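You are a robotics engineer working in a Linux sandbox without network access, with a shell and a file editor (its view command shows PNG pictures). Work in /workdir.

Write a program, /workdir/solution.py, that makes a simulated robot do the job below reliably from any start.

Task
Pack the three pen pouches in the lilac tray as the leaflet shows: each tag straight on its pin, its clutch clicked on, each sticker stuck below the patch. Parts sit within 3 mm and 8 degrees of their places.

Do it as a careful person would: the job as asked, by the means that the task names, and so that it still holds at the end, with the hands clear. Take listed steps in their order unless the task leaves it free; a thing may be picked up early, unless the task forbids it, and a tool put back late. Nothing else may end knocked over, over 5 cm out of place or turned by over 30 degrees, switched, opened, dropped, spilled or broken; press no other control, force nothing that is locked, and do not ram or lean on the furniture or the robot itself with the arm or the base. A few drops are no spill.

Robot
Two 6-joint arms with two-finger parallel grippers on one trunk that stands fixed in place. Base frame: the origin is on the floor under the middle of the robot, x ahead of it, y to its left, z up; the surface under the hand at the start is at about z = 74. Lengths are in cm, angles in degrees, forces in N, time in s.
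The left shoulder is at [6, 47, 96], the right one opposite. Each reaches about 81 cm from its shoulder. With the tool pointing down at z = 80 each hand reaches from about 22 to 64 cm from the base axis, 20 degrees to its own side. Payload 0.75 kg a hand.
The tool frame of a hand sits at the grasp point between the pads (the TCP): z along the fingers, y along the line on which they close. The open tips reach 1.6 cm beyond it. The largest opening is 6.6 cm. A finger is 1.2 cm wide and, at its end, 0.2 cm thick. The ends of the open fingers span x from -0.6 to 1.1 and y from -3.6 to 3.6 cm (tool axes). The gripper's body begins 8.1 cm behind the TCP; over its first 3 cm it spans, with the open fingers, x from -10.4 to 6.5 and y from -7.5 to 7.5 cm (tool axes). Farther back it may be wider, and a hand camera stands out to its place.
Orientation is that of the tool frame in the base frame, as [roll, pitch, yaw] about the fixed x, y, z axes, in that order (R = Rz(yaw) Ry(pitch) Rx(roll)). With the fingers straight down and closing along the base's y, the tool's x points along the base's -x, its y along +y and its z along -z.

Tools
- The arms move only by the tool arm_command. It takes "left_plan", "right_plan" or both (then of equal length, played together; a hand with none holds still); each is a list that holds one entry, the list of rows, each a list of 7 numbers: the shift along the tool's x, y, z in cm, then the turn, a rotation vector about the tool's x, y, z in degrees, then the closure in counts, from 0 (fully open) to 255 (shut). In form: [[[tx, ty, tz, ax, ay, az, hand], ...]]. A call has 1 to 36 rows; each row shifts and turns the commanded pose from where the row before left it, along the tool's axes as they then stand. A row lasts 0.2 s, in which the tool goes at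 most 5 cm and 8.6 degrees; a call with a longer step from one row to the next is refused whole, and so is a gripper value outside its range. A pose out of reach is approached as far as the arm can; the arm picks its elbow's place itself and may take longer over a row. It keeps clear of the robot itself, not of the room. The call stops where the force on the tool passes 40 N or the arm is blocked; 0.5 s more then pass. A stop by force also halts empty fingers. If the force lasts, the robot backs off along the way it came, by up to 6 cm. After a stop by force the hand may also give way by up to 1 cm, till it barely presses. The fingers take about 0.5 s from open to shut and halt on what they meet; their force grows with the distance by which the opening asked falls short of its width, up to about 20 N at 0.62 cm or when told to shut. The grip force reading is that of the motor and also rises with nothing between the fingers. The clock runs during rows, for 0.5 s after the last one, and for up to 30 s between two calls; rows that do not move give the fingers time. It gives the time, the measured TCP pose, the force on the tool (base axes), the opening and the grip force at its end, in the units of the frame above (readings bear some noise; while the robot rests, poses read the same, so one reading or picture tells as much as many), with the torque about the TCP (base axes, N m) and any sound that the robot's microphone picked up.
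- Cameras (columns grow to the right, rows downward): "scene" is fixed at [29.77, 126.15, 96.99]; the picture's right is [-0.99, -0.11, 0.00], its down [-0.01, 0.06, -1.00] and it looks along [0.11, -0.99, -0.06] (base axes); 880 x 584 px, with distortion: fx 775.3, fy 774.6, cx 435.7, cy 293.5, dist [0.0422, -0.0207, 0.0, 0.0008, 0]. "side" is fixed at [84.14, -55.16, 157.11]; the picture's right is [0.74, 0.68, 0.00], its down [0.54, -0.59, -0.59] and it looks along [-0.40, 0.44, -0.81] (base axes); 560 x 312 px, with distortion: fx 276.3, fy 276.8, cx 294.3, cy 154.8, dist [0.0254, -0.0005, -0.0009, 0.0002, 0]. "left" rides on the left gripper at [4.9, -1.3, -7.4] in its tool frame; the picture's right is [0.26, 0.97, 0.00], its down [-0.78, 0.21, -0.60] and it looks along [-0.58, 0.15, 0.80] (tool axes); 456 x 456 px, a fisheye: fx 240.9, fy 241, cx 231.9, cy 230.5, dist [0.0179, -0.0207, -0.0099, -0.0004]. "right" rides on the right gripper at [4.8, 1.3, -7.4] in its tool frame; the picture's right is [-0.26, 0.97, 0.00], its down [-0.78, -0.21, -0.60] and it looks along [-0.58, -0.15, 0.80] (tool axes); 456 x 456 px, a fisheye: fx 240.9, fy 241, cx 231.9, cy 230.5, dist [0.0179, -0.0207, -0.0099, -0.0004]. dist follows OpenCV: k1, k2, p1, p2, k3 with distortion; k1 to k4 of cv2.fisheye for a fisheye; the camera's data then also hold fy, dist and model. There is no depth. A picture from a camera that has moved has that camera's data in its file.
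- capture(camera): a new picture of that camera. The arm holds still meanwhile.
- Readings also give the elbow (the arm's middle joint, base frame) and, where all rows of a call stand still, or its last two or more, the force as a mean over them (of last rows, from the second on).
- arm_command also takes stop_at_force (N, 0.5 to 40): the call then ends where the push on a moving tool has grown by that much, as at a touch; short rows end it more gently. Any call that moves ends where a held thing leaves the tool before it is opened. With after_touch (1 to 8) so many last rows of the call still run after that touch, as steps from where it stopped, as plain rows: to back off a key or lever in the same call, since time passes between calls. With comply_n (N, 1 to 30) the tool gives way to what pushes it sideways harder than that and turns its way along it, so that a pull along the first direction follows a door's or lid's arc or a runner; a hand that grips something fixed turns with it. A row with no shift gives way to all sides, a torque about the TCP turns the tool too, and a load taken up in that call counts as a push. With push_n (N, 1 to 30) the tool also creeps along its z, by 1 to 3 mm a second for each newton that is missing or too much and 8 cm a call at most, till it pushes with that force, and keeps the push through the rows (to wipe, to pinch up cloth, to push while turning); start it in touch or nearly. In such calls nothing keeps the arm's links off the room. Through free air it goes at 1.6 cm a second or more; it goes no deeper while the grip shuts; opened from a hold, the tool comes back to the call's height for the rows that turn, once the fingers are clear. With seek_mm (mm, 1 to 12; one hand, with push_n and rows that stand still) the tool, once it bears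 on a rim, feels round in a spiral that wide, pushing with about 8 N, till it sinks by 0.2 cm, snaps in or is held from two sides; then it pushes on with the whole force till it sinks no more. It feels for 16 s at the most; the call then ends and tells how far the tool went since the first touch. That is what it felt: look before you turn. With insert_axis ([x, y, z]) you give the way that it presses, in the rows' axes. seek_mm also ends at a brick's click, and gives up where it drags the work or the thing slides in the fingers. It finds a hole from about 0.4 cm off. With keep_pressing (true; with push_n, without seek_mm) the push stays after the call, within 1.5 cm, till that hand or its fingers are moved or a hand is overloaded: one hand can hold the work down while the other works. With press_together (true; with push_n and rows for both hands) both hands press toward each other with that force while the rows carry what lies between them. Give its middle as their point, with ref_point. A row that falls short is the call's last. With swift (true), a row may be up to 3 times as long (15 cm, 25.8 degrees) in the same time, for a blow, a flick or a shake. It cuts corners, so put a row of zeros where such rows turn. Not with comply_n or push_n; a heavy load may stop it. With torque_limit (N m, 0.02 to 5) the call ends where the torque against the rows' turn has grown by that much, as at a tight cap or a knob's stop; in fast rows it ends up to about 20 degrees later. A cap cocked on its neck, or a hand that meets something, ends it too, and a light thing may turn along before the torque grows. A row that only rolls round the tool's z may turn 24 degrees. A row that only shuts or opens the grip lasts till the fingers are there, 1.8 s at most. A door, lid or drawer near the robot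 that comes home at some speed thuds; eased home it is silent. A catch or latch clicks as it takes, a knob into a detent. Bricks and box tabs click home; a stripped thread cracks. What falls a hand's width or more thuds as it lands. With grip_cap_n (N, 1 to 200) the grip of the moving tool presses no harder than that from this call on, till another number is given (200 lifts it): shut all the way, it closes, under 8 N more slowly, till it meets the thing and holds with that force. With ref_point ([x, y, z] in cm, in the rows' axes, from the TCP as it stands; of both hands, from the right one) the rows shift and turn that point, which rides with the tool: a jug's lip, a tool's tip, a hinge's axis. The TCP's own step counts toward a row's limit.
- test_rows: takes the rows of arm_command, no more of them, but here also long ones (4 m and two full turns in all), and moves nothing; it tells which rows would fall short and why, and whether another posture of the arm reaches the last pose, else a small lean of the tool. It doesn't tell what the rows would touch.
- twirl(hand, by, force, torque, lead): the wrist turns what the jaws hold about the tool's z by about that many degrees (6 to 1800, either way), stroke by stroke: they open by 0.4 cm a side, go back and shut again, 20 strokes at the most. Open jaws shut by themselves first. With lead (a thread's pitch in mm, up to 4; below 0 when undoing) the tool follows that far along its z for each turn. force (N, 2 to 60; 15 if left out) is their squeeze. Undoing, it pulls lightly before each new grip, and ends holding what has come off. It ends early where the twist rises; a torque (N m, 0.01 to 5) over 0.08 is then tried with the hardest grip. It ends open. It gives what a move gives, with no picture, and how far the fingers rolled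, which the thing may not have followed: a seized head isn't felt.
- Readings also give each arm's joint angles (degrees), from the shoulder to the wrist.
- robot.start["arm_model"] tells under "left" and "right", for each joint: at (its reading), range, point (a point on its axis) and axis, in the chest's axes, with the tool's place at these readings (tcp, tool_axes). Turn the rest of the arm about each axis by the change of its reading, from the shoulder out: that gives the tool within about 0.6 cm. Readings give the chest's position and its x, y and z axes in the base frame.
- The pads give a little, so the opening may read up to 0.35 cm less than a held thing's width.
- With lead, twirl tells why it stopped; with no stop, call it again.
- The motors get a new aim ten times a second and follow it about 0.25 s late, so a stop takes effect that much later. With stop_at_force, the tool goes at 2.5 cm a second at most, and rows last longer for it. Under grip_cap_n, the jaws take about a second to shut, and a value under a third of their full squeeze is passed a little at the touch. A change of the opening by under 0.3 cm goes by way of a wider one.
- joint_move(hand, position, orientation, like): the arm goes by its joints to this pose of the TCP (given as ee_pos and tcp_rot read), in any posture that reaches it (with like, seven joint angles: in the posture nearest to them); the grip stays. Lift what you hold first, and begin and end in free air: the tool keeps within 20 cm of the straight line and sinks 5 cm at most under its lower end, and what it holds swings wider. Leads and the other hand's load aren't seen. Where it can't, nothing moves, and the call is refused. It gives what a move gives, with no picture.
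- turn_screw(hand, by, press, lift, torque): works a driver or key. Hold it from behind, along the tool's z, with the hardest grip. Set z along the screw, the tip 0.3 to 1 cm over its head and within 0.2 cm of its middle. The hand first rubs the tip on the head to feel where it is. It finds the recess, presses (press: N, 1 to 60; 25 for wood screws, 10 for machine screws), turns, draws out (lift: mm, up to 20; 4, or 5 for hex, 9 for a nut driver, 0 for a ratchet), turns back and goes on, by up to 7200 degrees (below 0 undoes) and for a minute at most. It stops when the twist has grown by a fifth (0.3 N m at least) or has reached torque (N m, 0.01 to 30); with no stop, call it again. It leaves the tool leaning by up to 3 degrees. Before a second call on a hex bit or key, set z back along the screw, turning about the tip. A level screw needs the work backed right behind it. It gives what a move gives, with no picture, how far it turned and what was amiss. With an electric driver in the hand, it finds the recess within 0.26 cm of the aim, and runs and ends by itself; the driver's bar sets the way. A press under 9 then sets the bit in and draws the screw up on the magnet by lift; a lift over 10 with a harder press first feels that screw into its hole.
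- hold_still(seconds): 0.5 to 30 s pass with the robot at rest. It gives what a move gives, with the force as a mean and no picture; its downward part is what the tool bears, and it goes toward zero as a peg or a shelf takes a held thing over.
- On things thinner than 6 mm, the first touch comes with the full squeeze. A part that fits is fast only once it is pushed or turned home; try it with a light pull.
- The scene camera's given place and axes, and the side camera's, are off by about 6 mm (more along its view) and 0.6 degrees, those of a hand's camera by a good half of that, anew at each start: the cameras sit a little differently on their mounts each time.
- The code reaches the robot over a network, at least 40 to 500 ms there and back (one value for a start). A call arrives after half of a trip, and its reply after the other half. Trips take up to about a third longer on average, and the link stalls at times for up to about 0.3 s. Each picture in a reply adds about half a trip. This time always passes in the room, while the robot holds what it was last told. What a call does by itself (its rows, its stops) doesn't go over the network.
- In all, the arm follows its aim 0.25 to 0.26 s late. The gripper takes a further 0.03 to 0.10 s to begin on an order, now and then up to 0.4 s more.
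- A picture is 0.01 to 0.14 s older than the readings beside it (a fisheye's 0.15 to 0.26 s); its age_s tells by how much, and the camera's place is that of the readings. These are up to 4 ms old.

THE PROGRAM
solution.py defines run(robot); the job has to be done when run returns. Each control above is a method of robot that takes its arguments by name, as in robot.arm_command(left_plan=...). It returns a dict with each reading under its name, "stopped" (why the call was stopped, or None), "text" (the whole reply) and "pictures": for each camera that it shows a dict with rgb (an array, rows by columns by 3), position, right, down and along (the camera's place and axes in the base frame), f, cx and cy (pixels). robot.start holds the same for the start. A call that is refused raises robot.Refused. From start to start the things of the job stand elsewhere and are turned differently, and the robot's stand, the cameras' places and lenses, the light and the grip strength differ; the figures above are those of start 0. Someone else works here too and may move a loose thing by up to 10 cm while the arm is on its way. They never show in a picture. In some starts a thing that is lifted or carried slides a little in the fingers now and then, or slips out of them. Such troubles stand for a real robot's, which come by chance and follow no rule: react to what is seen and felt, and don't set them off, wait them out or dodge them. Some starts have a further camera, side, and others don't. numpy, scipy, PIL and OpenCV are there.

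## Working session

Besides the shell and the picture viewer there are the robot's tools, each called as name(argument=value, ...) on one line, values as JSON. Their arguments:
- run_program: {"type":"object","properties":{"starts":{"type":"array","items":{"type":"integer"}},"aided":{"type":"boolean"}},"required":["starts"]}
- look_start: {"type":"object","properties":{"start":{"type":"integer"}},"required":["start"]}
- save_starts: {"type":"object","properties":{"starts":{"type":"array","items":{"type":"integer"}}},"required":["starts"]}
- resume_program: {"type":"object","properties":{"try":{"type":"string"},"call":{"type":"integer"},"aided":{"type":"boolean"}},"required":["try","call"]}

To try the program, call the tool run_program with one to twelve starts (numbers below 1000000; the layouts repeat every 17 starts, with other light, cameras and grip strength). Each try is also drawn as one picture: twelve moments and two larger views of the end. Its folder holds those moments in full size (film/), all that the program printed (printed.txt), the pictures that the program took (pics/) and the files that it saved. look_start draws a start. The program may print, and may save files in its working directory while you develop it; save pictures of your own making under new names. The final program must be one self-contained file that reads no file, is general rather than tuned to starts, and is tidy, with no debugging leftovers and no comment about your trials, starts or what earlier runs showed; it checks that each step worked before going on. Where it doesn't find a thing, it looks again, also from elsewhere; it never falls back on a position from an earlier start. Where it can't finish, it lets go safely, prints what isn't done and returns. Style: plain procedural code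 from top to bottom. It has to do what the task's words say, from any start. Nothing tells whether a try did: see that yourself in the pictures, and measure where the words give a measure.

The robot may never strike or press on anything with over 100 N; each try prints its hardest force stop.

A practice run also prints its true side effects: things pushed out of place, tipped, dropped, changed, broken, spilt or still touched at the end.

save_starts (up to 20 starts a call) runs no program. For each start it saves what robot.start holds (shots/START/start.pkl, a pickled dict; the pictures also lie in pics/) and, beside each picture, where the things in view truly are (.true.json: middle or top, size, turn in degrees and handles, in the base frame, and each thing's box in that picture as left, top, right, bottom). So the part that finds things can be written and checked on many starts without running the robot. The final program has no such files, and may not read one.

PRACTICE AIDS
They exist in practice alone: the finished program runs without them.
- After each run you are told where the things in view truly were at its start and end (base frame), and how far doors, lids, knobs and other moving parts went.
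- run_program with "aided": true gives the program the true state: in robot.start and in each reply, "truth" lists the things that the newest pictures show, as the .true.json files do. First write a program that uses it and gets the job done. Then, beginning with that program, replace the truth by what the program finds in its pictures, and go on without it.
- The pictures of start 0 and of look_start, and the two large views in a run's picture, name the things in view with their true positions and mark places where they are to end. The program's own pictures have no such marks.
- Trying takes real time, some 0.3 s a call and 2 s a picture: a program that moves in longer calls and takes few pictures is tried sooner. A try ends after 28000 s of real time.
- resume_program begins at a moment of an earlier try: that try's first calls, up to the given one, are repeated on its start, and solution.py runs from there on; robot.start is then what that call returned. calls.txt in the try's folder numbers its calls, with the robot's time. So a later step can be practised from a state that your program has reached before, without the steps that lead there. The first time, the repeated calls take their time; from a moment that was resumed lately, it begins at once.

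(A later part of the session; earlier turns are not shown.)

```bash
cd /workdir && cat src/00_head.py src/10_frames.py src/20_arm.py src/30_motion.py src/40_camera.py
```

```text
"""Pack three pen pouches in the tray, then give each its tag, its clutch and its sticker.

Lengths are in cm and angles in radians.  The world frame is the tray's frame as first seen:
its origin is the middle of the tray's top, x points away from the robot and z up.  Each arm's
true pose is learnt from its hand camera's views of the tray, and every grasp and placement is
aimed from close pictures and checked afterwards.
"""
from itertools import product
from types import SimpleNamespace

import cv2
import numpy as np
from scipy.optimize import least_squares
from scipy.spatial.transform import Rotation

DEG = np.pi / 180
HANDS = ("right", "left")
ORIGIN = np.zeros(3)


# ---------------------------------------------------------------- frames

def frame(position=(0, 0, 0), rotation=None):
    pose = np.eye(4)
    pose[:3, 3] = position
    if rotation is not None:
        pose[:3, :3] = rotation
    return pose


def about_x(angle):
    c, s = np.cos(angle), np.sin(angle)
    return np.array([[1, 0, 0], [0, c, -s], [0, s, c]])


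def about_y(angle):
    c, s = np.cos(angle), np.sin(angle)
    return np.array([[c, 0, s], [0, 1, 0], [-s, 0, c]])


def about_z(angle):
    c, s = np.cos(angle), np.sin(angle)
    return np.array([[c, -s, 0], [s, c, 0], [0, 0, 1]])


def twist(six):
    """The pose for a shift and a rotation vector."""
    return frame(six[:3], cv2.Rodrigues(np.array(six[3:6], float))[0])


def turn_between(a, b):
    """The rotation vector, in world axes, that takes pose a to pose b."""
    return Rotation.from_matrix(b[:3, :3] @ a[:3, :3].T).as_rotvec()


def inverse(pose):
    return frame(-pose[:3, :3].T @ pose[:3, 3], pose[:3, :3].T)


def apply(pose, points):
    return np.asarray(points, float) @ pose[:3, :3].T + pose[:3, 3]


def shifted(pose, shift):
    return frame(pose[:3, 3] + shift, pose[:3, :3])


def raised(pose, height):
    return shifted(pose, (0, 0, height))


def level(position, yaw=0.0):
    return frame(position, about_z(yaw))


def yaw_of(pose):
    return np.arctan2(pose[1, 0], pose[0, 0])


def tilt_of(pose):
    return np.arccos(np.clip(pose[2, 2], -1, 1))


def wrapped(angle):
    return (angle + np.pi) % (2 * np.pi) - np.pi


def pointing(position, yaw=0.0, pitch=0.0):
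    """A tool pose with the fingers down, leaning by pitch toward the heading yaw."""
    return frame(position, about_z(yaw) @ about_y(np.pi - pitch))


def backed(pose, distance):
    """A tool pose drawn back along its fingers."""
    return pose @ frame((0, 0, -distance))


def six_of(pose):
    return np.r_[pose[:3, 3], cv2.Rodrigues(pose[:3, :3])[0].ravel()]


def apart(a, b):
    """How far two poses lie from each other, seen from above."""
    return np.hypot(*(a[:2, 3] - b[:2, 3]))


# ---------------------------------------------------------------- arm model

JOINTS = [0, 1, 3, 4, 5, 6]
FINGERTIP = (0.35, 0, 1.6)            # the point between the ends of the fingers, from the TCP
# Spread of an arm's unknowns: joint zeros; sag of shoulder, elbow and wrist; camera mount; base.
ERROR_SPREAD = np.r_[np.array([1.5, 1.0, 1.0, 4.0, 4.0, 2.0, 0.4, 0.3, 0.2]) * DEG,
                     0.5, 0.5, 0.8, [0.6 * DEG] * 3, [2.5] * 3, [0.4 * DEG, 0.4 * DEG, 2 * DEG]]
MOUNT, BASE = slice(9, 15), slice(15, 21)
# How far a joint's command leads the joint when it moves down and when it moves up.
SLACK = np.array([[-0.28, -1.55, -0.3, -0.1, -0.3, -0.2], [0.28, 0.15, 0.45, 0.1, -0.1, 0.2]]) * DEG
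SLACK_DOUBT = np.array([0.3, 1.5, 1.0, 0.4, 0.4, 0.4]) * DEG
TIGHTEST = np.array([180, 180, 151, 180, 180, 180]) * DEG   # bent any more, the elbow brings the hand against its own arm
TRAY_GUESS = np.array([46, -12, 76.5])                    # where, in the base frame, the search for the tray begins


def new_arm(robot, hand):
    start = robot.start
    model = start["arm_model"][hand]
    points = np.array(model["point"])[JOINTS]
    at = np.array(model["at"])[JOINTS] * DEG
    upper = points[2] - points[1]
    arm = SimpleNamespace(
        robot=robot, hand=hand, side=np.sign(model["axis"][0][2]),
        shoulder=points[1] + start["chest position"], upper=np.linalg.norm(upper),
        bend=np.arctan2(np.hypot(*upper[:2]), upper[2]) - at[1],
        fore=np.linalg.norm(points[4] - points[2]), wrist=np.linalg.norm(model["tcp"] - points[4]),
        limits=np.array(model["range"])[JOINTS].T * DEG, slack=SLACK.copy(), closure=0, drag=4.0, load=[], heard="",
        errors=np.zeros(len(ERROR_SPREAD)), base=frame(-TRAY_GUESS), sightings=[], fingers_seen=False)
    take_readings(arm, start)
    arm.aim = arm.q.copy()
    arm.mount = inverse(forward(arm, arm.q)) @ stated_camera(start["pictures"][hand])
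    arm.tips = inverse(arm.mount) @ frame(FINGERTIP)
    arm.meant = tip_pose(arm)[:3, :3]
    arm.view = view_of(arm, start["pictures"][hand])
    return arm


def forward(arm, q):
    """The TCP's pose in the base frame for the joint angles q."""
    swing = about_z(arm.side * q[0])
    a, b = q[1] + arm.bend, q[1] + q[2]
    wrist = arm.shoulder + swing @ (arm.upper * np.sin(a) + arm.fore * np.sin(b), 0,
                                    arm.upper * np.cos(a) + arm.fore * np.cos(b))
    axes = swing @ about_y(b) @ about_z(arm.side * q[3]) @ about_y(q[4]) @ about_z(arm.side * q[5])
    return frame(wrist + arm.wrist * axes[:, 2], axes)


def backward(arm, pose):
    """The joint angles for TCP poses in the base frame, or for the nearest ones within reach."""
    x, y, z = np.moveaxis(pose[..., :3, 3] - arm.wrist * pose[..., :3, 2] - arm.shoulder, -1, 0)
    span = np.clip(np.sqrt(x * x + y * y + z * z), 5, arm.upper + arm.fore - 0.01)
    swing, lean = np.arctan2(y, x), np.arctan2(np.hypot(x, y), z)
    upper = lean - np.arccos((arm.upper ** 2 + span ** 2 - arm.fore ** 2) / (2 * arm.upper * span)) - arm.bend
    fore = lean + np.arccos((arm.fore ** 2 + span ** 2 - arm.upper ** 2) / (2 * arm.fore * span))
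    east, north, up = np.moveaxis(pose[..., :3, :3], (-2, -1), (0, 1))
    ahead, aside = np.cos(swing) * east + np.sin(swing) * north, np.cos(swing) * north - np.sin(swing) * east
    across, along = np.cos(fore) * ahead - np.sin(fore) * up, np.sin(fore) * ahead + np.cos(fore) * up
    return np.stack([arm.side * swing, upper, fore - upper, arm.side * np.arctan2(aside[2], across[2]),
                     np.arccos(np.clip(along[2], -1, 1)), arm.side * np.arctan2(along[1], -along[0])], axis=-1)


def jacobian(arm, q):
    pose = forward(arm, q)
    columns = []
    for step in np.eye(6) * 1e-5:
        near = forward(arm, q + step)
        spin = near[:3, :3] @ pose[:3, :3].T
        columns.append(np.r_[near[:3, 3] - pose[:3, 3], spin[2, 1], spin[0, 2], spin[1, 0]] / 1e-5)
    return np.array(columns).T


def sharpened(arm, q, read, turn_error):
    """Blend rounded joint angles with a finer reading of the TCP's pose."""
    pose = forward(arm, q)
    weight = np.repeat([1 / 0.012, 1 / turn_error], 3)
    slope = jacobian(arm, q) * weight[:, None]
    miss = np.r_[read[:3, 3] - pose[:3, 3], turn_between(pose, read)] * weight
    return q + np.linalg.solve(slope.T @ slope + np.eye(6) / 0.001 ** 2, slope.T @ miss)


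def take_readings(arm, reply):
    axes = Rotation.from_euler("xyz", reply[arm.hand + "_tcp_rot"], degrees=True).as_matrix()
    arm.q = sharpened(arm, np.array(reply[arm.hand + "_joint angles"])[JOINTS] * DEG,
                      frame(reply[arm.hand + "_ee_pos"], axes), 0.001)
    arm.opening = reply[arm.hand + "_opening"]
    arm.force = np.array(reply.get(arm.hand + "_mean force", reply[arm.hand + "_wrist_force"]))
    arm.heard += str(reply.get("heard") or "")
    arm.reply = reply


def joint_errors(arm, q, errors):
    """What has to be added to the read joint angles to get the true ones."""
    upper, fore, roll, nod = q[..., 1] + arm.bend, q[..., 1] + q[..., 2], arm.side * q[..., 3], q[..., 4]
    sag = errors[8] + 0.25 * DEG
    return errors[:6] + np.stack([0 * nod, errors[6] * (np.sin(upper) + 0.6 * np.sin(fore) - 1.3), errors[7] * (np.sin(fore) - 1),
                                  -sag * arm.side * np.sin(fore) * np.sin(roll) * np.sin(nod),
                                  sag * (np.cos(fore) * np.sin(nod) + np.sin(fore) * np.cos(roll) * np.cos(nod)), 0 * nod], axis=-1)


def camera_pose(arm, q=None, errors=None):
    """The hand camera's true pose in the world."""
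    q = arm.q if q is None else q
    errors = arm.errors if errors is None else errors
    return (twist(errors[BASE]) @ arm.base @ forward(arm, q + joint_errors(arm, q, errors))
            @ arm.mount @ twist(errors[MOUNT]))


def tip_pose(arm, q=None):
    """The true pose, in the world, of the point between the fingertips."""
    return camera_pose(arm, q) @ arm.tips


def joints_for(arm, tip):
    """The joint readings at which the fingertips are at this world pose."""
    q = backward(arm, inverse(twist(arm.errors[BASE]) @ arm.base) @ tip
                 @ inverse(arm.mount @ twist(arm.errors[MOUNT]) @ arm.tips))
    return q - joint_errors(arm, q - arm.errors[:6], arm.errors)


def strain(arm, tip):
    """A cost for reaching poses: it grows toward a stretched elbow and the joints' stops, and is endless beyond."""
    q = joints_for(arm, tip)
    room = 2.5 * np.minimum(q - arm.limits[0], np.minimum(arm.limits[1], TIGHTEST) - q).min(axis=-1)
    ease = np.minimum(room, np.minimum(q[..., 2] - arm.bend - 14 * DEG, 2 * q[..., 4] - 20 * DEG)) / DEG
    twisted = (q[..., 3] / (90 * DEG)) ** 2 + (q[..., 5] / (140 * DEG)) ** 2
    return np.where(ease < 5, np.inf, (np.maximum(0, 26 - ease) / 12) ** 2 + twisted)


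def heading(arm, place):
    """The direction from the arm's shoulder to a place."""
    x, y, _ = place - apply(arm.base, arm.shoulder)
    return np.arctan2(y, x)


# ---------------------------------------------------------------- motion

def play(arm, aims, closure=None, still=2, **options):
    """Lead the arm through joint commands, one row each, and read where it has come to rest."""
    closures = np.broadcast_to(arm.closure if closure is None else closure, len(aims) + still)
    rows, pose = [], forward(arm, arm.aim)
    for aim in aims:
        following = forward(arm, aim)
        step = inverse(pose) @ following
        rows.append([*step[:3, 3], *Rotation.from_matrix(step[:3, :3]).as_rotvec(degrees=True)])
        pose = following
    rows = np.column_stack([rows + [[0] * 6] * still, closures]).astype(float).tolist()
    for first in range(0, len(rows), 36):
        reply = arm.robot.arm_command(**{arm.hand + "_plan": [rows[first:first + 36]]}, **options)
        take_readings(arm, reply)
        if reply["stopped"]:
            break
    arm.closure = closures[-1]
    if reply["stopped"]:
        arm.aim = arm.q.copy()
    elif len(aims):
        arm.aim = np.array(aims[-1])
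    return not reply["stopped"]


def in_rows(arm, corners, step):
    """Cut a path through joint space into rows no longer than step, with a soft start and stop."""
    path = np.vstack([corners[:1]] + [np.linspace(a, b, 7)[1:] for a, b in zip(corners[:-1], corners[1:])])
    poses = [forward(arm, q) for q in path]
    needs = [max(np.linalg.norm(b[:3, 3] - a[:3, 3]) / step, np.linalg.norm(turn_between(a, b)) / (7 * DEG),
                 np.abs(change[:3]).max() / (1.5 * step * DEG), np.abs(change).max() / (9 * DEG)) + 1e-6
             for a, b, change in zip(poses[:-1], poses[1:], np.diff(path, axis=0))]
    marks = np.r_[0, np.cumsum(needs)]
    count = int(marks[-1]) + 4
    speeds = np.minimum(1, (np.minimum(np.arange(count), np.arange(count)[::-1]) + 0.5) / 3)
    reached = np.cumsum(speeds) / speeds.sum() * marks[-1]
    return list(np.stack([np.interp(reached, marks, column) for column in path.T], axis=1))


def learn_slack(arm, before):
    """A joint that has just moved shows where that edge of its slack lies.

    A lead far outside the usual slack means that the robot's command isn't where it was taken to be.
    """
    lead = np.clip(arm.aim - arm.q, SLACK[0] - SLACK_DOUBT, SLACK[1] + SLACK_DOUBT)
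    moved, width = arm.q - before, SLACK[1] - SLACK[0]
    low = np.clip(arm.slack[0], lead - width, lead)
    low = np.where(moved > 0.1 * DEG, lead - width, np.where(moved < -0.1 * DEG, lead, low))
    arm.aim, arm.slack = arm.q + lead, np.array([low, low + width])


def follow(arm, path, step=3.0):
    """Move through joint positions, with each joint's slack taken up."""
    corners, before, q = [arm.aim], arm.q, arm.q
    for following in path:
        before, q = q, following
        corners.append(q + np.where(q > before, arm.slack[1], arm.slack[0]))
    arrived = play(arm, in_rows(arm, corners, step))
    if arrived:
        learn_slack(arm, np.where((arm.q - before) * (q - before) > 0, before, arm.q))
    return arrived


def go(arm, *tips, step=3.0):
    arm.meant = tips[-1][:3, :3]
    return follow(arm, [joints_for(arm, tip) for tip in tips], step)


def rise(arm, height):
    """Lift the fingertips straight up; the joints' slack is taken up first."""
    tip = frame(tip_pose(arm)[:3, 3], arm.meant)
    return go(arm, raised(tip, 0.05), *(raised(tip, height * k / 3) for k in (1, 2, 3)), step=1.0)


def slide(arm, *shifts, still=2):
    """Shift the commanded pose without turning it; small turns would jolt the wrist."""
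    pose, aims = forward(arm, arm.aim), []
    for shift in shifts:
        count = max(1, round(np.linalg.norm(shift) / 0.4))
        aims += [backward(arm, shifted(pose, np.multiply(shift, (k + 1) / count))) for k in range(count)]
        pose = shifted(pose, shift)
    return play(arm, aims, still=still)


def place_of(arm, point=ORIGIN):
    """Where a point that rides with the fingertips is."""
    return apply(tip_pose(arm), point)


def sink_to(arm, height, point=ORIGIN, push=4.0, step=0.6, within=0.12, still=2):
    """Lower a point that rides with the fingertips to a height; False if it meets something or stalls first."""
    lefts = [np.inf] * 10
    for _ in range(40):
        lefts.append(place_of(arm, point)[2] - height)
        if lefts[-1] < within:
            return True
        before = arm.q
        if (lefts[-11] - lefts[-1] < 0.25 or not slide(arm, (0, 0, -np.clip(0.85 * lefts[-1], 0.2, step)), still=still)
                or arm.force[2] > arm.drag + push):
            break
        if arm.force[2] < arm.drag + 0.7:
            learn_slack(arm, before)
    return False


def home_in(arm, goal, point=ORIGIN, tolerance=0.15, tries=7):
    """Bring a point that rides with the fingertips onto a goal in free air, from above.

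    The joints stick, so a small miss can't be corrected in place: the hand draws back and comes in
    again the same way, with its command shifted by what was missed.  On the way down it feels how
    much of the force reading is the joints' own drag.
    """
    aside = about_z(heading(arm, goal))[:, 1]
    for attempt in range(tries):
        shift = (goal - place_of(arm, point)) * (1 if attempt < 2 else 0.6) + (0, 0, 0.15)
        if not slide(arm, (0, 0, shift[2] + 2), shift * (1, 1, 0) + 0.9 * aside, -0.9 * aside - (0, 0, 0.8), (0, 0, -1.2)):
            return False
        arm.drag = np.clip(arm.force[2], arm.drag if attempt else 2, 5)
        if not sink_to(arm, goal[2], point, within=0.3):
            return False
        miss = goal - place_of(arm, point)
        if np.hypot(*miss[:2]) < tolerance + 0.012 * attempt and miss[2] < 0.25:
            break
    return np.hypot(*miss[:2]) < tolerance + 0.15


def closure_for(opening):
    return np.clip(np.round(255 * (1 - opening / FULL_OPENING)), 0, 255)


def set_fingers(arm, opening, squeeze=20):
    return play(arm, [], closure_for(opening), still=6, grip_cap_n=squeeze)


# ---------------------------------------------------------------- cameras

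def stated_camera(picture):
    u, _, vt = np.linalg.svd(np.array([picture["right"], picture["down"], picture["along"]], float).T)
    return frame(picture["position"], u @ vt)


def develop(view, rgb):
    """Give a view its colours, freed of their cast by the grey of the fingers, and its images in linear light."""
    cast = (np.median(rgb[view.lens > view.clear], axis=0) + 4) / (1.09, 1, 0.88)
    view.rgb = np.float32(rgb * cast[1] / cast)
    red, green, blue = np.moveaxis(255 * (view.rgb / 255) ** 1.9, 2, 0).copy()
    view.grey, view.green, view.yellow = (red + green + blue) / 3, green, (red + green) / 2 - 3 * blue


def view_of(arm, picture):
    arm.q = sharpened(arm, arm.q, stated_camera(picture) @ inverse(arm.mount), 0.0002)
    view = SimpleNamespace(arm=arm, q=arm.q.copy(), pose=camera_pose(arm), tips=arm.tips, opening=arm.opening,
                           focal=np.array([picture["f"], picture["fy"]]),
                           centre=np.array([picture["cx"], picture["cy"]]), dist=picture["dist"])
    rows, columns = np.indices(picture["rgb"].shape[:2])
    view.clear = np.float32(np.hypot(columns - view.centre[0], rows - view.centre[1]) < 1.02 * view.focal[0])
    view.clear[:3] = view.clear[-3:] = view.clear[:, :3] = view.clear[:, -3:] = 0
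    view.lens = view.clear.copy()
    mask_fingers(view)
    develop(view, np.float32(picture["rgb"]))
    return view


def look(arm):
    return view_of(arm, arm.robot.capture(camera=arm.hand)["pictures"][arm.hand])


def altered(view, **changes):
    return SimpleNamespace(**{**vars(view), **changes})


def stretch(view, angle):
    k, square = view.dist, angle * angle
    return 1 + square * (k[0] + square * (k[1] + square * (k[2] + square * k[3])))


def project(view, points):
    """The pixels of world points; those beyond the lens's rim land far outside the picture."""
    local = (np.asarray(points, float) - view.pose[:3, 3]) @ view.pose[:3, :3]
    radius = np.hypot(local[..., :1], local[..., 1:2]) + 1e-9
    angle = np.arctan2(radius, local[..., 2:])
    return view.centre + view.focal * local[..., :2] / radius * np.where(angle < 1.2, angle * stretch(view, angle), 9)


def rays(view, pixels):
    flat = (np.asarray(pixels, float) - view.centre) / view.focal
    radius = angle = np.linalg.norm(flat, axis=-1, keepdims=True) + 1e-9
    for _ in range(8):
        angle = radius / stretch(view, angle)
    return np.concatenate([flat / radius * np.sin(angle), np.cos(angle)], axis=-1) @ view.pose[:3, :3].T


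def on_level(view, pixels, height):
    """Where the rays of these pixels meet a level plane."""
    along = rays(view, pixels)
    return view.pose[:3, 3] + along * (height - view.pose[2, 3]) / np.minimum(along[..., 2:], -0.02)


def sample(image, pixels):
    pixels = np.asarray(pixels, np.float32)
    grid = pixels if pixels.ndim == 3 else pixels.reshape(-1, 1, 2)
    return cv2.remap(image, grid, None, cv2.INTER_LINEAR).reshape(pixels.shape[:-1] + image.shape[2:])


def lattice(half_x, half_y, cell):
    x, y = np.meshgrid(*(np.arange(-round(half / cell), round(half / cell) + 1) * cell for half in (half_x, half_y)),
                       indexing="ij")
    return np.stack([x, y, 0 * x], axis=-1)


def plan_view(view, pose, half_x, half_y, cell):
    """The picture laid flat on the x-y plane of a pose: its colours, where they count, and the places."""
    places = apply(pose, lattice(half_x, half_y, cell))
    pixels = project(view, places)
    return sample(view.rgb, pixels), sample(view.clear, pixels) > 0.9, places


def blurred(image, width):
    return cv2.GaussianBlur(image.astype(np.float32), (0, 0), width)
```

```bash
cd /workdir && cat src/45_edges.py src/48_fingers.py src/49_room.py src/50_tray.py
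```

```text
# ---------------------------------------------------------------- fitting outlines

def outline(corners, spacing, sign=1):
    """Rows of point and direction along a closed line; the side to the left is the brighter for sign 1."""
    corners = np.asarray(corners, float)
    loop = np.vstack([corners, corners[:1]])
    length = np.r_[0, np.cumsum(np.linalg.norm(np.diff(loop, axis=0), axis=1))]
    count = max(8, round(length[-1] / spacing))
    marks = (np.arange(count) + 0.5) * length[-1] / count
    behind, points, ahead = (np.stack([np.interp(marks + lead, length, column) for column in loop.T], axis=1)
                             for lead in (-0.02, 0, 0.02))
    return np.hstack([points, sign * (ahead - behind) / np.linalg.norm(ahead - behind, axis=1, keepdims=True)])


def circle(x, y, z, radius):
    angles = np.linspace(0, 2 * np.pi, 72, endpoint=False)
    return np.stack([x + radius * np.cos(angles), y + radius * np.sin(angles), z + 0 * angles], axis=1)


def oblong(x, y, z, half_x, half_y, radius):
    """A rectangle with round corners, counter-clockwise."""
    points = circle(0, 0, 0, radius)
    signs = np.repeat([(1, 1, 0), (-1, 1, 0), (-1, -1, 0), (1, -1, 0)], 18, axis=0)
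    return points + signs * (half_x - radius, half_y - radius, 0) + (x, y, z)


def find_edges(view, image, pose, edges, reach, least):
    """For each model edge: the nearest fitting step in the image, its normal, and whether there is one."""
    points = apply(pose, edges[:, :3])
    pixels = project(view, points)
    along = project(view, points + 0.01 * edges[:, 3:] @ pose[:3, :3].T) - pixels
    normals = np.stack([along[:, 1], -along[:, 0]], axis=1) / (np.linalg.norm(along, axis=1, keepdims=True) + 1e-12)
    steps = np.arange(-reach - 1.5, reach + 1.51, 0.5)
    profile = sample(image, pixels[:, None] + steps[:, None] * normals[:, None])
    rise, steps = profile[:, 4:] - profile[:, :-4], steps[2:-2]
    peaks = (rise[:, 1:-1] >= rise[:, :-2]) & (rise[:, 1:-1] > rise[:, 2:])
    best = np.argmax(rise[:, 1:-1] * peaks * np.exp(-0.7 * (steps[1:-1] / reach) ** 2), axis=1)
    rows = np.arange(len(edges))
    before, top, after = (rise[rows, best + k] for k in range(3))
    offsets = steps[best + 1] + np.clip(0.25 * (after - before) / np.maximum(2 * top - before - after, 1e-6), -0.25, 0.25)
    targets = pixels + offsets[:, None] * normals
    visible = sample(view.clear, pixels) > 0.9
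    return targets, normals, visible & peaks[rows, best] & (top > least), visible


def fit_outline(view, image, pose, edges, spread, reaches=(6, 3, 2), least=10):
    """Lay a model's edges on those of an image.

    spread says how far the pose may be off along and about its own axes.  The answer holds the pose,
    its covariance, the share of edges in view, the share of those found in place and their mean miss.
    """
    spread, six = np.asarray(spread, float) + 1e-6, np.zeros(6)
    for reach in reaches:
        targets, normals, found, visible = find_edges(view, image, pose @ twist(six), edges, reach, least)
        for softness in (reach / 2, reach / 3, reach / 5):
            misses = [np.sum((project(view, apply(pose @ twist(six + step), edges[:, :3])) - targets) * normals, axis=1)
                      for step in np.vstack([np.zeros(6), np.eye(6) * 1e-4])]
            slope = (np.array(misses[1:]) - misses[0]).T / 1e-4
            weights = found / (1 + (misses[0] / softness) ** 2) ** 2 / 0.5 ** 2
            covariance = np.linalg.inv((slope.T * weights) @ slope + np.diag(spread ** -2))
            six -= covariance @ ((slope.T * weights) @ misses[0] + six / spread ** 2)
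    good = found & (np.abs(misses[0]) < 0.9)
    return SimpleNamespace(pose=pose @ twist(six), covariance=covariance, seen=visible.mean(),
                           share=good.sum() / max(visible.sum(), 1), good=good, visible=visible,
                           miss=np.where(found, np.minimum(np.abs(misses[0]), 2), 2)[visible].sum() / max(visible.sum(), 1))


def seek_outline(view, image, pose, edges, reach, yaws=(0,), cell=0.06, step=20):
    """Slide a flat model over the x-y plane of a pose: the best poses first, each with its share of edges."""
    rim = int(np.abs(edges[:, :2]).max() * 1.42 / cell) + 1
    half = np.round(np.broadcast_to(reach, 2) / cell).astype(int)
    pixels = project(view, apply(pose, lattice(*(half + rim) * cell, cell)))
    slopes = np.array(np.gradient(blurred(sample(image, pixels), 1.2))) * 3 * (sample(view.clear, pixels) > 0.9)
    slopes /= np.hypot(step, np.hypot(*slopes))
    scores = []
    for yaw in yaws:
        kernels = np.zeros((2, 2 * rim + 1, 2 * rim + 1), np.float32)
        i, j, _ = np.round(edges[:, :3] @ about_z(yaw).T / cell).astype(int).T + rim
        for kernel, normal in zip(kernels, (edges[:, 3:] @ about_z(yaw + np.pi / 2).T).T):
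            np.add.at(kernel, (i, j), normal / len(edges))
        scores.append(sum(cv2.matchTemplate(np.float32(slope), kernel, cv2.TM_CCORR) for slope, kernel in zip(slopes, kernels)))
    best = np.max(scores, axis=0)
    peaks = np.argwhere((best == cv2.dilate(best, np.ones((rim, rim)))) & (best > 0.1))
    found = [(best[i, j], pose @ level([*(np.array([i, j]) - half) * cell, 0], yaws[np.argmax([s[i, j] for s in scores])]))
             for i, j in peaks]
    return sorted(found, key=lambda each: -each[0])


def silhouette(view, pose, hull, spacing, sign=1):
    """The outline of a convex body as this view sees it; the body is the brighter side for sign 1."""
    local = apply(inverse(view.pose) @ pose, hull)
    order = cv2.convexHull(np.float32(local[:, :2] / np.maximum(local[:, 2:], 0.5)), clockwise=True, returnPoints=False)
    return outline(hull[order[:, 0]], spacing, sign)


# ---------------------------------------------------------------- fingers

FULL_OPENING = 6.6
# Cross-sections of a finger from its tip back: z, far and near x, inner and outer y.
FINGER_SECTIONS = np.array([(0, -0.49, 0.49, -0.02, 0.17), (-3.5, -1.75, 1.19, 0.33, 1.71),
                            (-5.2, -2.3, 2.0, 0.5, 3.6), (-6.5, -2.7, 2.7, 0.6, 4.0), (-9.7, -2.7, 2.7, 0.8, 4.0)])


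def finger_corners(opening):
    """The corners of both fingers' cross-sections in the fingertips' frame: finger, section, corner."""
    return np.array([[[(x, side * (opening / 2 + y), z) for x in (far, near) for y in (inner, outer)]
                      for z, far, near, inner, outer in FINGER_SECTIONS] for side in (1, -1)])


def finger_edges(opening):
    rows = []
    for side, (tip, middle, *_) in zip((1, -1), finger_corners(opening)):
        for a, b, first, last in ((middle[0], tip[0], 0, 0.9), (tip[0], tip[2], 0.2, 0.8), (tip[3], middle[3], 0.07, 0.7)):
            rows += [np.r_[a + part * (b - a), side * (b - a)] for part in np.linspace(first, last, 12)]
    return np.array(rows)


def mask_out(view, points, margin=2):
    """Mark what lies behind the convex hull of some world points as hidden."""
    local = (points - view.pose[:3, 3]) @ view.pose[:3, :3]
    local[:, 2] = np.maximum(local[:, 2], 0.3 * np.hypot(local[:, 0], local[:, 1]))
    hull = cv2.convexHull((local[:, :2] / local[:, 2:]).astype(np.float32))[:, 0]
    hull = np.vstack([np.linspace(a, b, 12) for a, b in zip(hull, np.roll(hull, -1, axis=0))])
    angle = np.arctan(np.linalg.norm(hull, axis=1, keepdims=True)) + 1e-9
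    pixels = np.int32(np.round(view.centre + view.focal * hull / np.tan(angle) * angle * stretch(view, angle)))
    cv2.fillPoly(view.clear, [pixels], 0)
    cv2.polylines(view.clear, [pixels], True, 0, 2 * margin + 1)


def mask_fingers(view):
    tip = view.pose @ view.tips
    for sections in finger_corners(view.opening):
        for pair in zip(sections[:-1], sections[1:]):
            mask_out(view, apply(tip, np.vstack(pair)))


def locate_fingers(arm, views):
    """Measure where the open fingertips lie before the hand's camera."""
    guess = inverse(arm.mount @ twist(arm.errors[MOUNT])) @ frame(FINGERTIP)
    shifts = []
    for view in views:
        bare = altered(view, pose=np.eye(4), clear=view.lens)
        fit = fit_outline(bare, view.grey, guess, finger_edges(FULL_OPENING), [0.5] * 3 + [0.003] * 3, (12, 8, 4, 2))
        if fit.share > 0.75:
            shifts.append(six_of(inverse(guess) @ fit.pose))
    arm.tips = guess @ twist(np.median(shifts, axis=0) if shifts else np.zeros(6))
    arm.fingers_seen = bool(shifts)


# ---------------------------------------------------------------- keeping clear

TABLE, BOARD, RAIL, POCKET_FLOOR = -2.5, -1.6, -0.4, -1.2      # heights over the tray's top
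WORK_AREA = np.array([(-19, -50), (22, 50)])                   # the part of the table on which things may lie
LEAFLET_FOOT, LEAFLET_LEAN, SIDE_WALL = 17.0, 30 * DEG, -53.0
SAFE_HEIGHT = 6.5                                              # nothing on the table reaches up to here
TRAY_HALF = (9.8, 12.3)
# The tray's pocket floors, ribs, sides and ends: middle of the top and half sizes.
TRAY_PARTS = ([((0, 0, POCKET_FLOOR), TRAY_HALF)] + [((0, y, 0), (9.8, 1.25)) for y in (4, -4)]
              + [((0, y, 0), (9.8, 0.8)) for y in (11.5, -11.5)] + [((x, 0, 0), (0.7, 12.3)) for x in (9.1, -9.1)])
# Points on the gripper's body, its motor, its camera and the wrist, in the fingertips' frame.
BODY_POINTS = np.vstack([[(x, y, z) for x in np.linspace(-10.75, 6.15, 9) for y in np.linspace(-7.5, 7.5, 8) for z in (-9.7, -12.7)],
                         [(x, y, z) for x, z in ((-12.5, -13.5), (6.2, -8.2), (3, -7.5), (5, -22), (-5, -22))
                          for y in (-3.2, -1.6, 0, 1.6, 3.2)]])


# The front and the top of the robot's own plate from a shoulder, and balls (middle and radius) that must stay off it.
PLATE = np.array([12.0, -12.5])
HAND_BALLS = np.array([(x, side * y, z, radius) for side in (1, -1) for x, y, z, radius in
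                       ((0, 3, -3.5, 1), (0, 3, -6.5, 3.8), (0, 3, -12, 5.2), (1, 6, -8, 1), (6, 0, -9, 1.5))])


def block(pose, half):
    """An obstacle: all that lies under a rectangle in the x-y plane of a pose."""
    return SimpleNamespace(top=pose[2, 3], half=np.array([*half, 0]), into=inverse(pose))


def blocks_of(job, things):
    """The table, the board, the tray, the rails and these things as obstacles."""
    blocks = [block(level((0, 0, TABLE)), (999, 999)), block(level((-0.8, 0, BOARD)), (12, 39))] + job.rails
    blocks += [block(job.tray @ frame(place), half) for place, half in TRAY_PARTS]
    for thing in things:
        pose = level(thing.pose[:3, 3]) if thing.kind is CLUTCH else thing.pose
        blocks += [block(pose @ frame(place), half) for place, half in thing.kind.parts]
    return blocks


def heights(blocks, points):
    """The height of the topmost obstacle at each point."""
    return np.max([np.where((np.abs(apply(each.into, points)) < each.half)[..., :2].all(axis=-1), each.top, TABLE)
                   for each in blocks], axis=0)


def clearance(blocks, points):
    """How far points stay from some obstacles."""
    least = 99
    for each in blocks:
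        local = apply(each.into, points)
        local[:, :2] = np.abs(local[:, :2])
        least = min(least, (local - each.half).max(axis=1).min())
    return least


def finger_points(opening):
    corners = finger_corners(opening)
    return np.vstack([np.linspace(corners[:, k], corners[:, k + 1], count).reshape(-1, 3) for k, count in enumerate((9, 3, 3))])


def from_plate(job, points):
    """How far points lie before and above the front edge of the robot's plate."""
    arm = job.arms["right"]
    return (points - apply(arm.base, arm.shoulder))[..., [0, 2]] - PLATE


def is_behind_plate(job, eyes, place):
    """Whether the robot's plate hides a place from cameras."""
    (back, up), (ahead, down) = from_plate(job, eyes).T, from_plate(job, place)
    return (back < 0.5) & (up * ahead - down * back < 1.5 * (ahead - back))


def body_clearance(job, blocks, tip):
    """How far the gripper's body stays from obstacles, the leaning leaflet, the wall at the table's end and the robot's plate."""
    points = apply(tip, BODY_POINTS)
    x, y, z = points.T
    wall = min(SIDE_WALL, apply(job.arms["right"].base, job.arms["right"].shoulder)[1] - 15)
    plate = np.linalg.norm(np.maximum(from_plate(job, apply(tip, HAND_BALLS[:, :3])), 0), axis=1) - HAND_BALLS[:, 3] - 0.5
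    return min(clearance(blocks, points), (LEAFLET_FOOT + (z - TABLE) * np.tan(LEAFLET_LEAN) - x).min() + 1,
               (y - wall).min(), plate.min())


def is_clear(job, arm, tip, margin):
    """Whether the hand, with what it carries, keeps a margin all round at this pose."""
    blocks = blocks_of(job, job.things)
    return (clearance(blocks, apply(tip, np.vstack([finger_points(arm.opening), *arm.load]))) > margin
            and body_clearance(job, blocks, tip) > margin)


def travel(job, arm, tip):
    """Go up, across and down to a pose in free air, with the other arm out of the way."""
    if job.working not in (arm, None):
        park(job, job.working)
    job.working, here = arm, frame(place_of(arm), arm.meant)
    if apart(here, tip) < 9 and np.linalg.norm(turn_between(here, tip)) < 20 * DEG:
        corners = [raised(pose, max(here[2, 3], tip[2, 3] + 0.5) - pose[2, 3]) for pose in (here, tip)]
        if all(is_clear(job, arm, frame(place, arm.meant), 0.8) for place in np.linspace(*np.array(corners)[:, :3, 3], 5)):
            return go(arm, *corners, tip, step=2)
    points = np.vstack([BODY_POINTS, finger_points(arm.opening), *arm.load])
    lifts = [max(0, SAFE_HEIGHT + 0.5 - apply(pose, points)[:, 2].min()) for pose in (here, tip)]
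    ways = []
    for more, draw in ((0, 0), (2, 0), (5, 0), (10, 0), (6, 7), (14, 14)):
        corners = [shifted(pose, about_z(heading(arm, pose[:3, 3])) @ (-draw, 0, lift + more)) for pose, lift in zip((here, tip), lifts)]
        across = [tip_pose(arm, q) for q in np.linspace(*joints_for(arm, np.array(corners)), 14)[1:-1]]
        room = min(min(apply(pose, points)[:, 2].min() - SAFE_HEIGHT, body_clearance(job, [], pose)) for pose in across)
        ways.append((room, [raised(here, lifts[0]), *corners, raised(tip, lifts[1]), tip]))
        if room > 0:
            break
    return go(arm, *max(ways, key=lambda way: way[0])[1])


def park(job, arm):
    job.working = None
    travel(job, arm, pointing(apply(arm.base, arm.shoulder + (22, 0, 2))))
    job.working = None


def look_at(job, place, distance, swing=0):
    """A picture of a place, from open fingertips that point at it from about that far away."""
    options = []
    for arm, turn, pitch, more in product(job.arms.values(), (0, -30, 30), range(0, 56, 11), (0, 4, 8, 14, 22)):
        tip = backed(pointing(place, heading(arm, place) + (turn + swing) * DEG, pitch * DEG), distance + more)
        hidden = is_behind_plate(job, (tip @ inverse(arm.tips))[:3, 3], place)
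        options.append((strain(arm, tip) + (pitch / 25) ** 2 + abs(turn) / 40 + more / 3 + (arm is not job.working) + 20 * hidden, arm, tip))
    options.sort(key=lambda option: option[0])
    _, arm, tip = next((option for option in options if is_clear(job, *option[1:], 3)), options[0])
    travel(job, arm, tip)
    if arm.closure:
        set_fingers(arm, FULL_OPENING)
    return look(arm)


def viewpoint(job, arm, tip, marks, lift):
    """A pose near tip, turned like it and higher by lift or more, from which the hand's camera sees the marks."""
    view = altered(arm.view, pose=inverse(arm.tips), tips=arm.tips, opening=arm.opening, clear=arm.view.lens.copy())
    mask_fingers(view)
    for points in arm.load:
        mask_out(view, points)
    shifts = np.array(list(product((0, -2, 2, -4, 4, -6), (0, -2, 2, -4, 4), (0, 1.5, 3, 5, 8))))
    poses = np.array([shifted(tip, shift + (0, 0, lift)) for shift in shifts])
    hidden = np.array([np.mean(sample(view.clear, project(view, apply(inverse(pose), marks))) < 0.9) for pose in poses])
    hidden += 1.0 * is_behind_plate(job, (poses @ inverse(arm.tips))[:, :3, 3], marks.mean(axis=0))
    costs = np.linalg.norm(shifts, axis=1) / 4 + 15 * hidden + strain(arm, poses) / 2
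    return next((pose for pose in poses[np.argsort(costs)] if is_clear(job, arm, pose, 1.2)), raised(tip, lift + 5))


# ---------------------------------------------------------------- the tray and the arms' calibration

TRAY_HOLES = np.array([(1.8 * k, y, 0) for y in (4, -4) for k in range(-4, 5)])
HOLE_EDGES = np.vstack([outline(circle(*hole, 0.425), 0.33, -1) for hole in TRAY_HOLES])
TRAY_EDGES = np.vstack([HOLE_EDGES, outline(oblong(0, 0, 0, *TRAY_HALF, 1.2), 0.8)])


def search_tray(view, near, reach):
    """The pose at which the two rows of dark holes fit best within reach of a place, or None."""
    cell = 0.12
    rgb, valid, places = plan_view(view, level(near), reach + 10, reach + 10, cell)
    light = np.log(rgb.mean(axis=2) + 10)
    dark = np.clip(blurred(light, 0.6 / cell) - blurred(light, 0.25 / cell), -0.05, 0.1) * valid
    dark *= blurred(rgb[..., 2] - rgb[..., 1], 0.8 / cell) > -8
    dark = blurred(dark, 0.15 / cell)
    between = np.array([(1.8 * k + 0.9, y, 0) for y in (4, -4) for k in range(-4, 4)])
    beyond = np.array([(x, y, 0) for x in (9, -9) for y in (4, -4)])
    marks = np.vstack([TRAY_HOLES, between, beyond])
    signs = np.repeat([1, -1, -1], [len(TRAY_HOLES), len(between), len(beyond)])
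    size, rim, best = len(dark), round(10 / cell), (0, None)
    for yaw in np.arange(-10, 10.1, 2) * DEG:
        for scale in (0.9, 0.95, 1, 1.05, 1.1):
            offsets = np.round(scale * marks @ about_z(yaw).T / cell).astype(int).clip(-rim, rim) + rim
            score = sum(sign * dark[i:size - 2 * rim + i, j:size - 2 * rim + j] for sign, (i, j, _) in zip(signs, offsets))
            i, j = np.unravel_index(np.argmax(score), score.shape)
            if score[i, j] > best[0]:
                eye = view.pose[:3, 3]
                best = score[i, j], level(eye + (places[i + rim, j + rim] - eye) / scale, yaw)
    return best[1]


def fit_tray(view, guess):
    """The tray's pose near a guess, if both its holes and its rim are found there."""
    spread, fits = [1, 1, 1, 0.08, 0.08, 0.08], []
    for slip in (0, -1.8, 1.8, -3.6, 3.6):
        fit = fit_outline(view, view.grey, guess @ frame((slip, 0, 0)), HOLE_EDGES, spread, (4, 3, 2))
        fits.append(fit_outline(view, view.grey, fit.pose, TRAY_EDGES, spread, (4, 2, 2)))
    fit = max(fits, key=lambda fit: fit.good.sum())
    rim = slice(len(HOLE_EDGES), None)
    return fit if fit.seen > 0.55 and fit.share > 0.7 and fit.good[rim].sum() > 0.7 * fit.visible[rim].sum() > 20 else None


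def add_sighting(view, fit):
    doubt = 4 * fit.covariance + np.diag([0.03] * 3 + [0.07 * DEG] * 3) ** 2
    view.arm.sightings.append((view.q, inverse(view.pose) @ fit.pose, np.linalg.inv(np.linalg.cholesky(doubt))))
    refit(view.arm)
    view.pose = camera_pose(view.arm, view.q)


def refit(arm):
    """Choose the arm's errors so that its views agree on where the tray and its own fingertips are."""
    def misses(errors):
        fingers = ((arm.mount @ twist(errors[MOUNT]) @ arm.tips)[:3, 3] - FINGERTIP) / 0.04
        return np.concatenate([errors / ERROR_SPREAD, fingers * arm.fingers_seen]
                              + [weight @ six_of(camera_pose(arm, q, errors) @ seen) for q, seen, weight in arm.sightings])

    arm.errors = least_squares(misses, arm.errors, loss="soft_l1", f_scale=2, x_scale=ERROR_SPREAD, max_nfev=15).x
    if not arm.fingers_seen:
        arm.tips = inverse(arm.mount @ twist(arm.errors[MOUNT])) @ frame(FINGERTIP)


def find_tray(job):
    """Look over the table till the tray is seen, and put the world's origin on it."""
    arm = job.arms["right"]
    for place in np.array([(0, 0, 0), (-2, -16, 0), (-2, 14, 0), (6, -8, 0), (-10, 0, 0)]):
        travel(job, arm, backed(pointing(place, heading(arm, place) / 2, 25 * DEG), 18))
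        view = look(arm)
        guess = search_tray(view, place, 18)
        fit = None if guess is None else fit_tray(view, guess)
        if fit:
            for each in job.arms.values():
                each.base = shifted(each.base, -fit.pose[:3, 3] * (1, 1, 0))
            return True
    return False


def calibrate(job, arm, count=8):
    """Look at the tray from postures that differ as much as they can."""
    choices, views = [], []
    for yaw, pitch, roll in product(range(-75, 76, 25), range(0, 61, 15), (-20, 0, 20)):
        axes = pointing(ORIGIN, yaw * DEG, pitch * DEG) @ frame(rotation=about_x(roll * DEG))
        for distance in range(11, 40, 2):
            tip = backed(axes, distance)
            if tip[2, 3] > 9 and strain(arm, tip) < 2:
                choices.append((tip, distance))
                break
    nearest = min(distance for _, distance in choices)
    tips = [tip for tip, distance in choices if distance <= nearest + 7]
    joints = np.array([joints_for(arm, tip) for tip in tips]) * (2, 2, 2, 1, 1, 0.5)
    gaps = -np.linalg.norm(joints - joints.mean(axis=0), axis=1)
    for attempt in range(2 * count):
        pick = np.argmax(gaps)
        spans = np.linalg.norm(joints - joints[pick], axis=1)
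        gaps = np.minimum(gaps, spans) if attempt else spans
        travel(job, arm, tips[pick])
        view = look(arm)
        guess = search_tray(view, ORIGIN, 6) if len(arm.sightings) < 4 else np.eye(4)
        fit = None if guess is None else fit_tray(view, guess)
        if fit:
            add_sighting(view, fit)
        views.append(view)
        if len(arm.sightings) >= count:
            break
    locate_fingers(arm, views)
    refit(arm)
    return len(arm.sightings) >= 3
```

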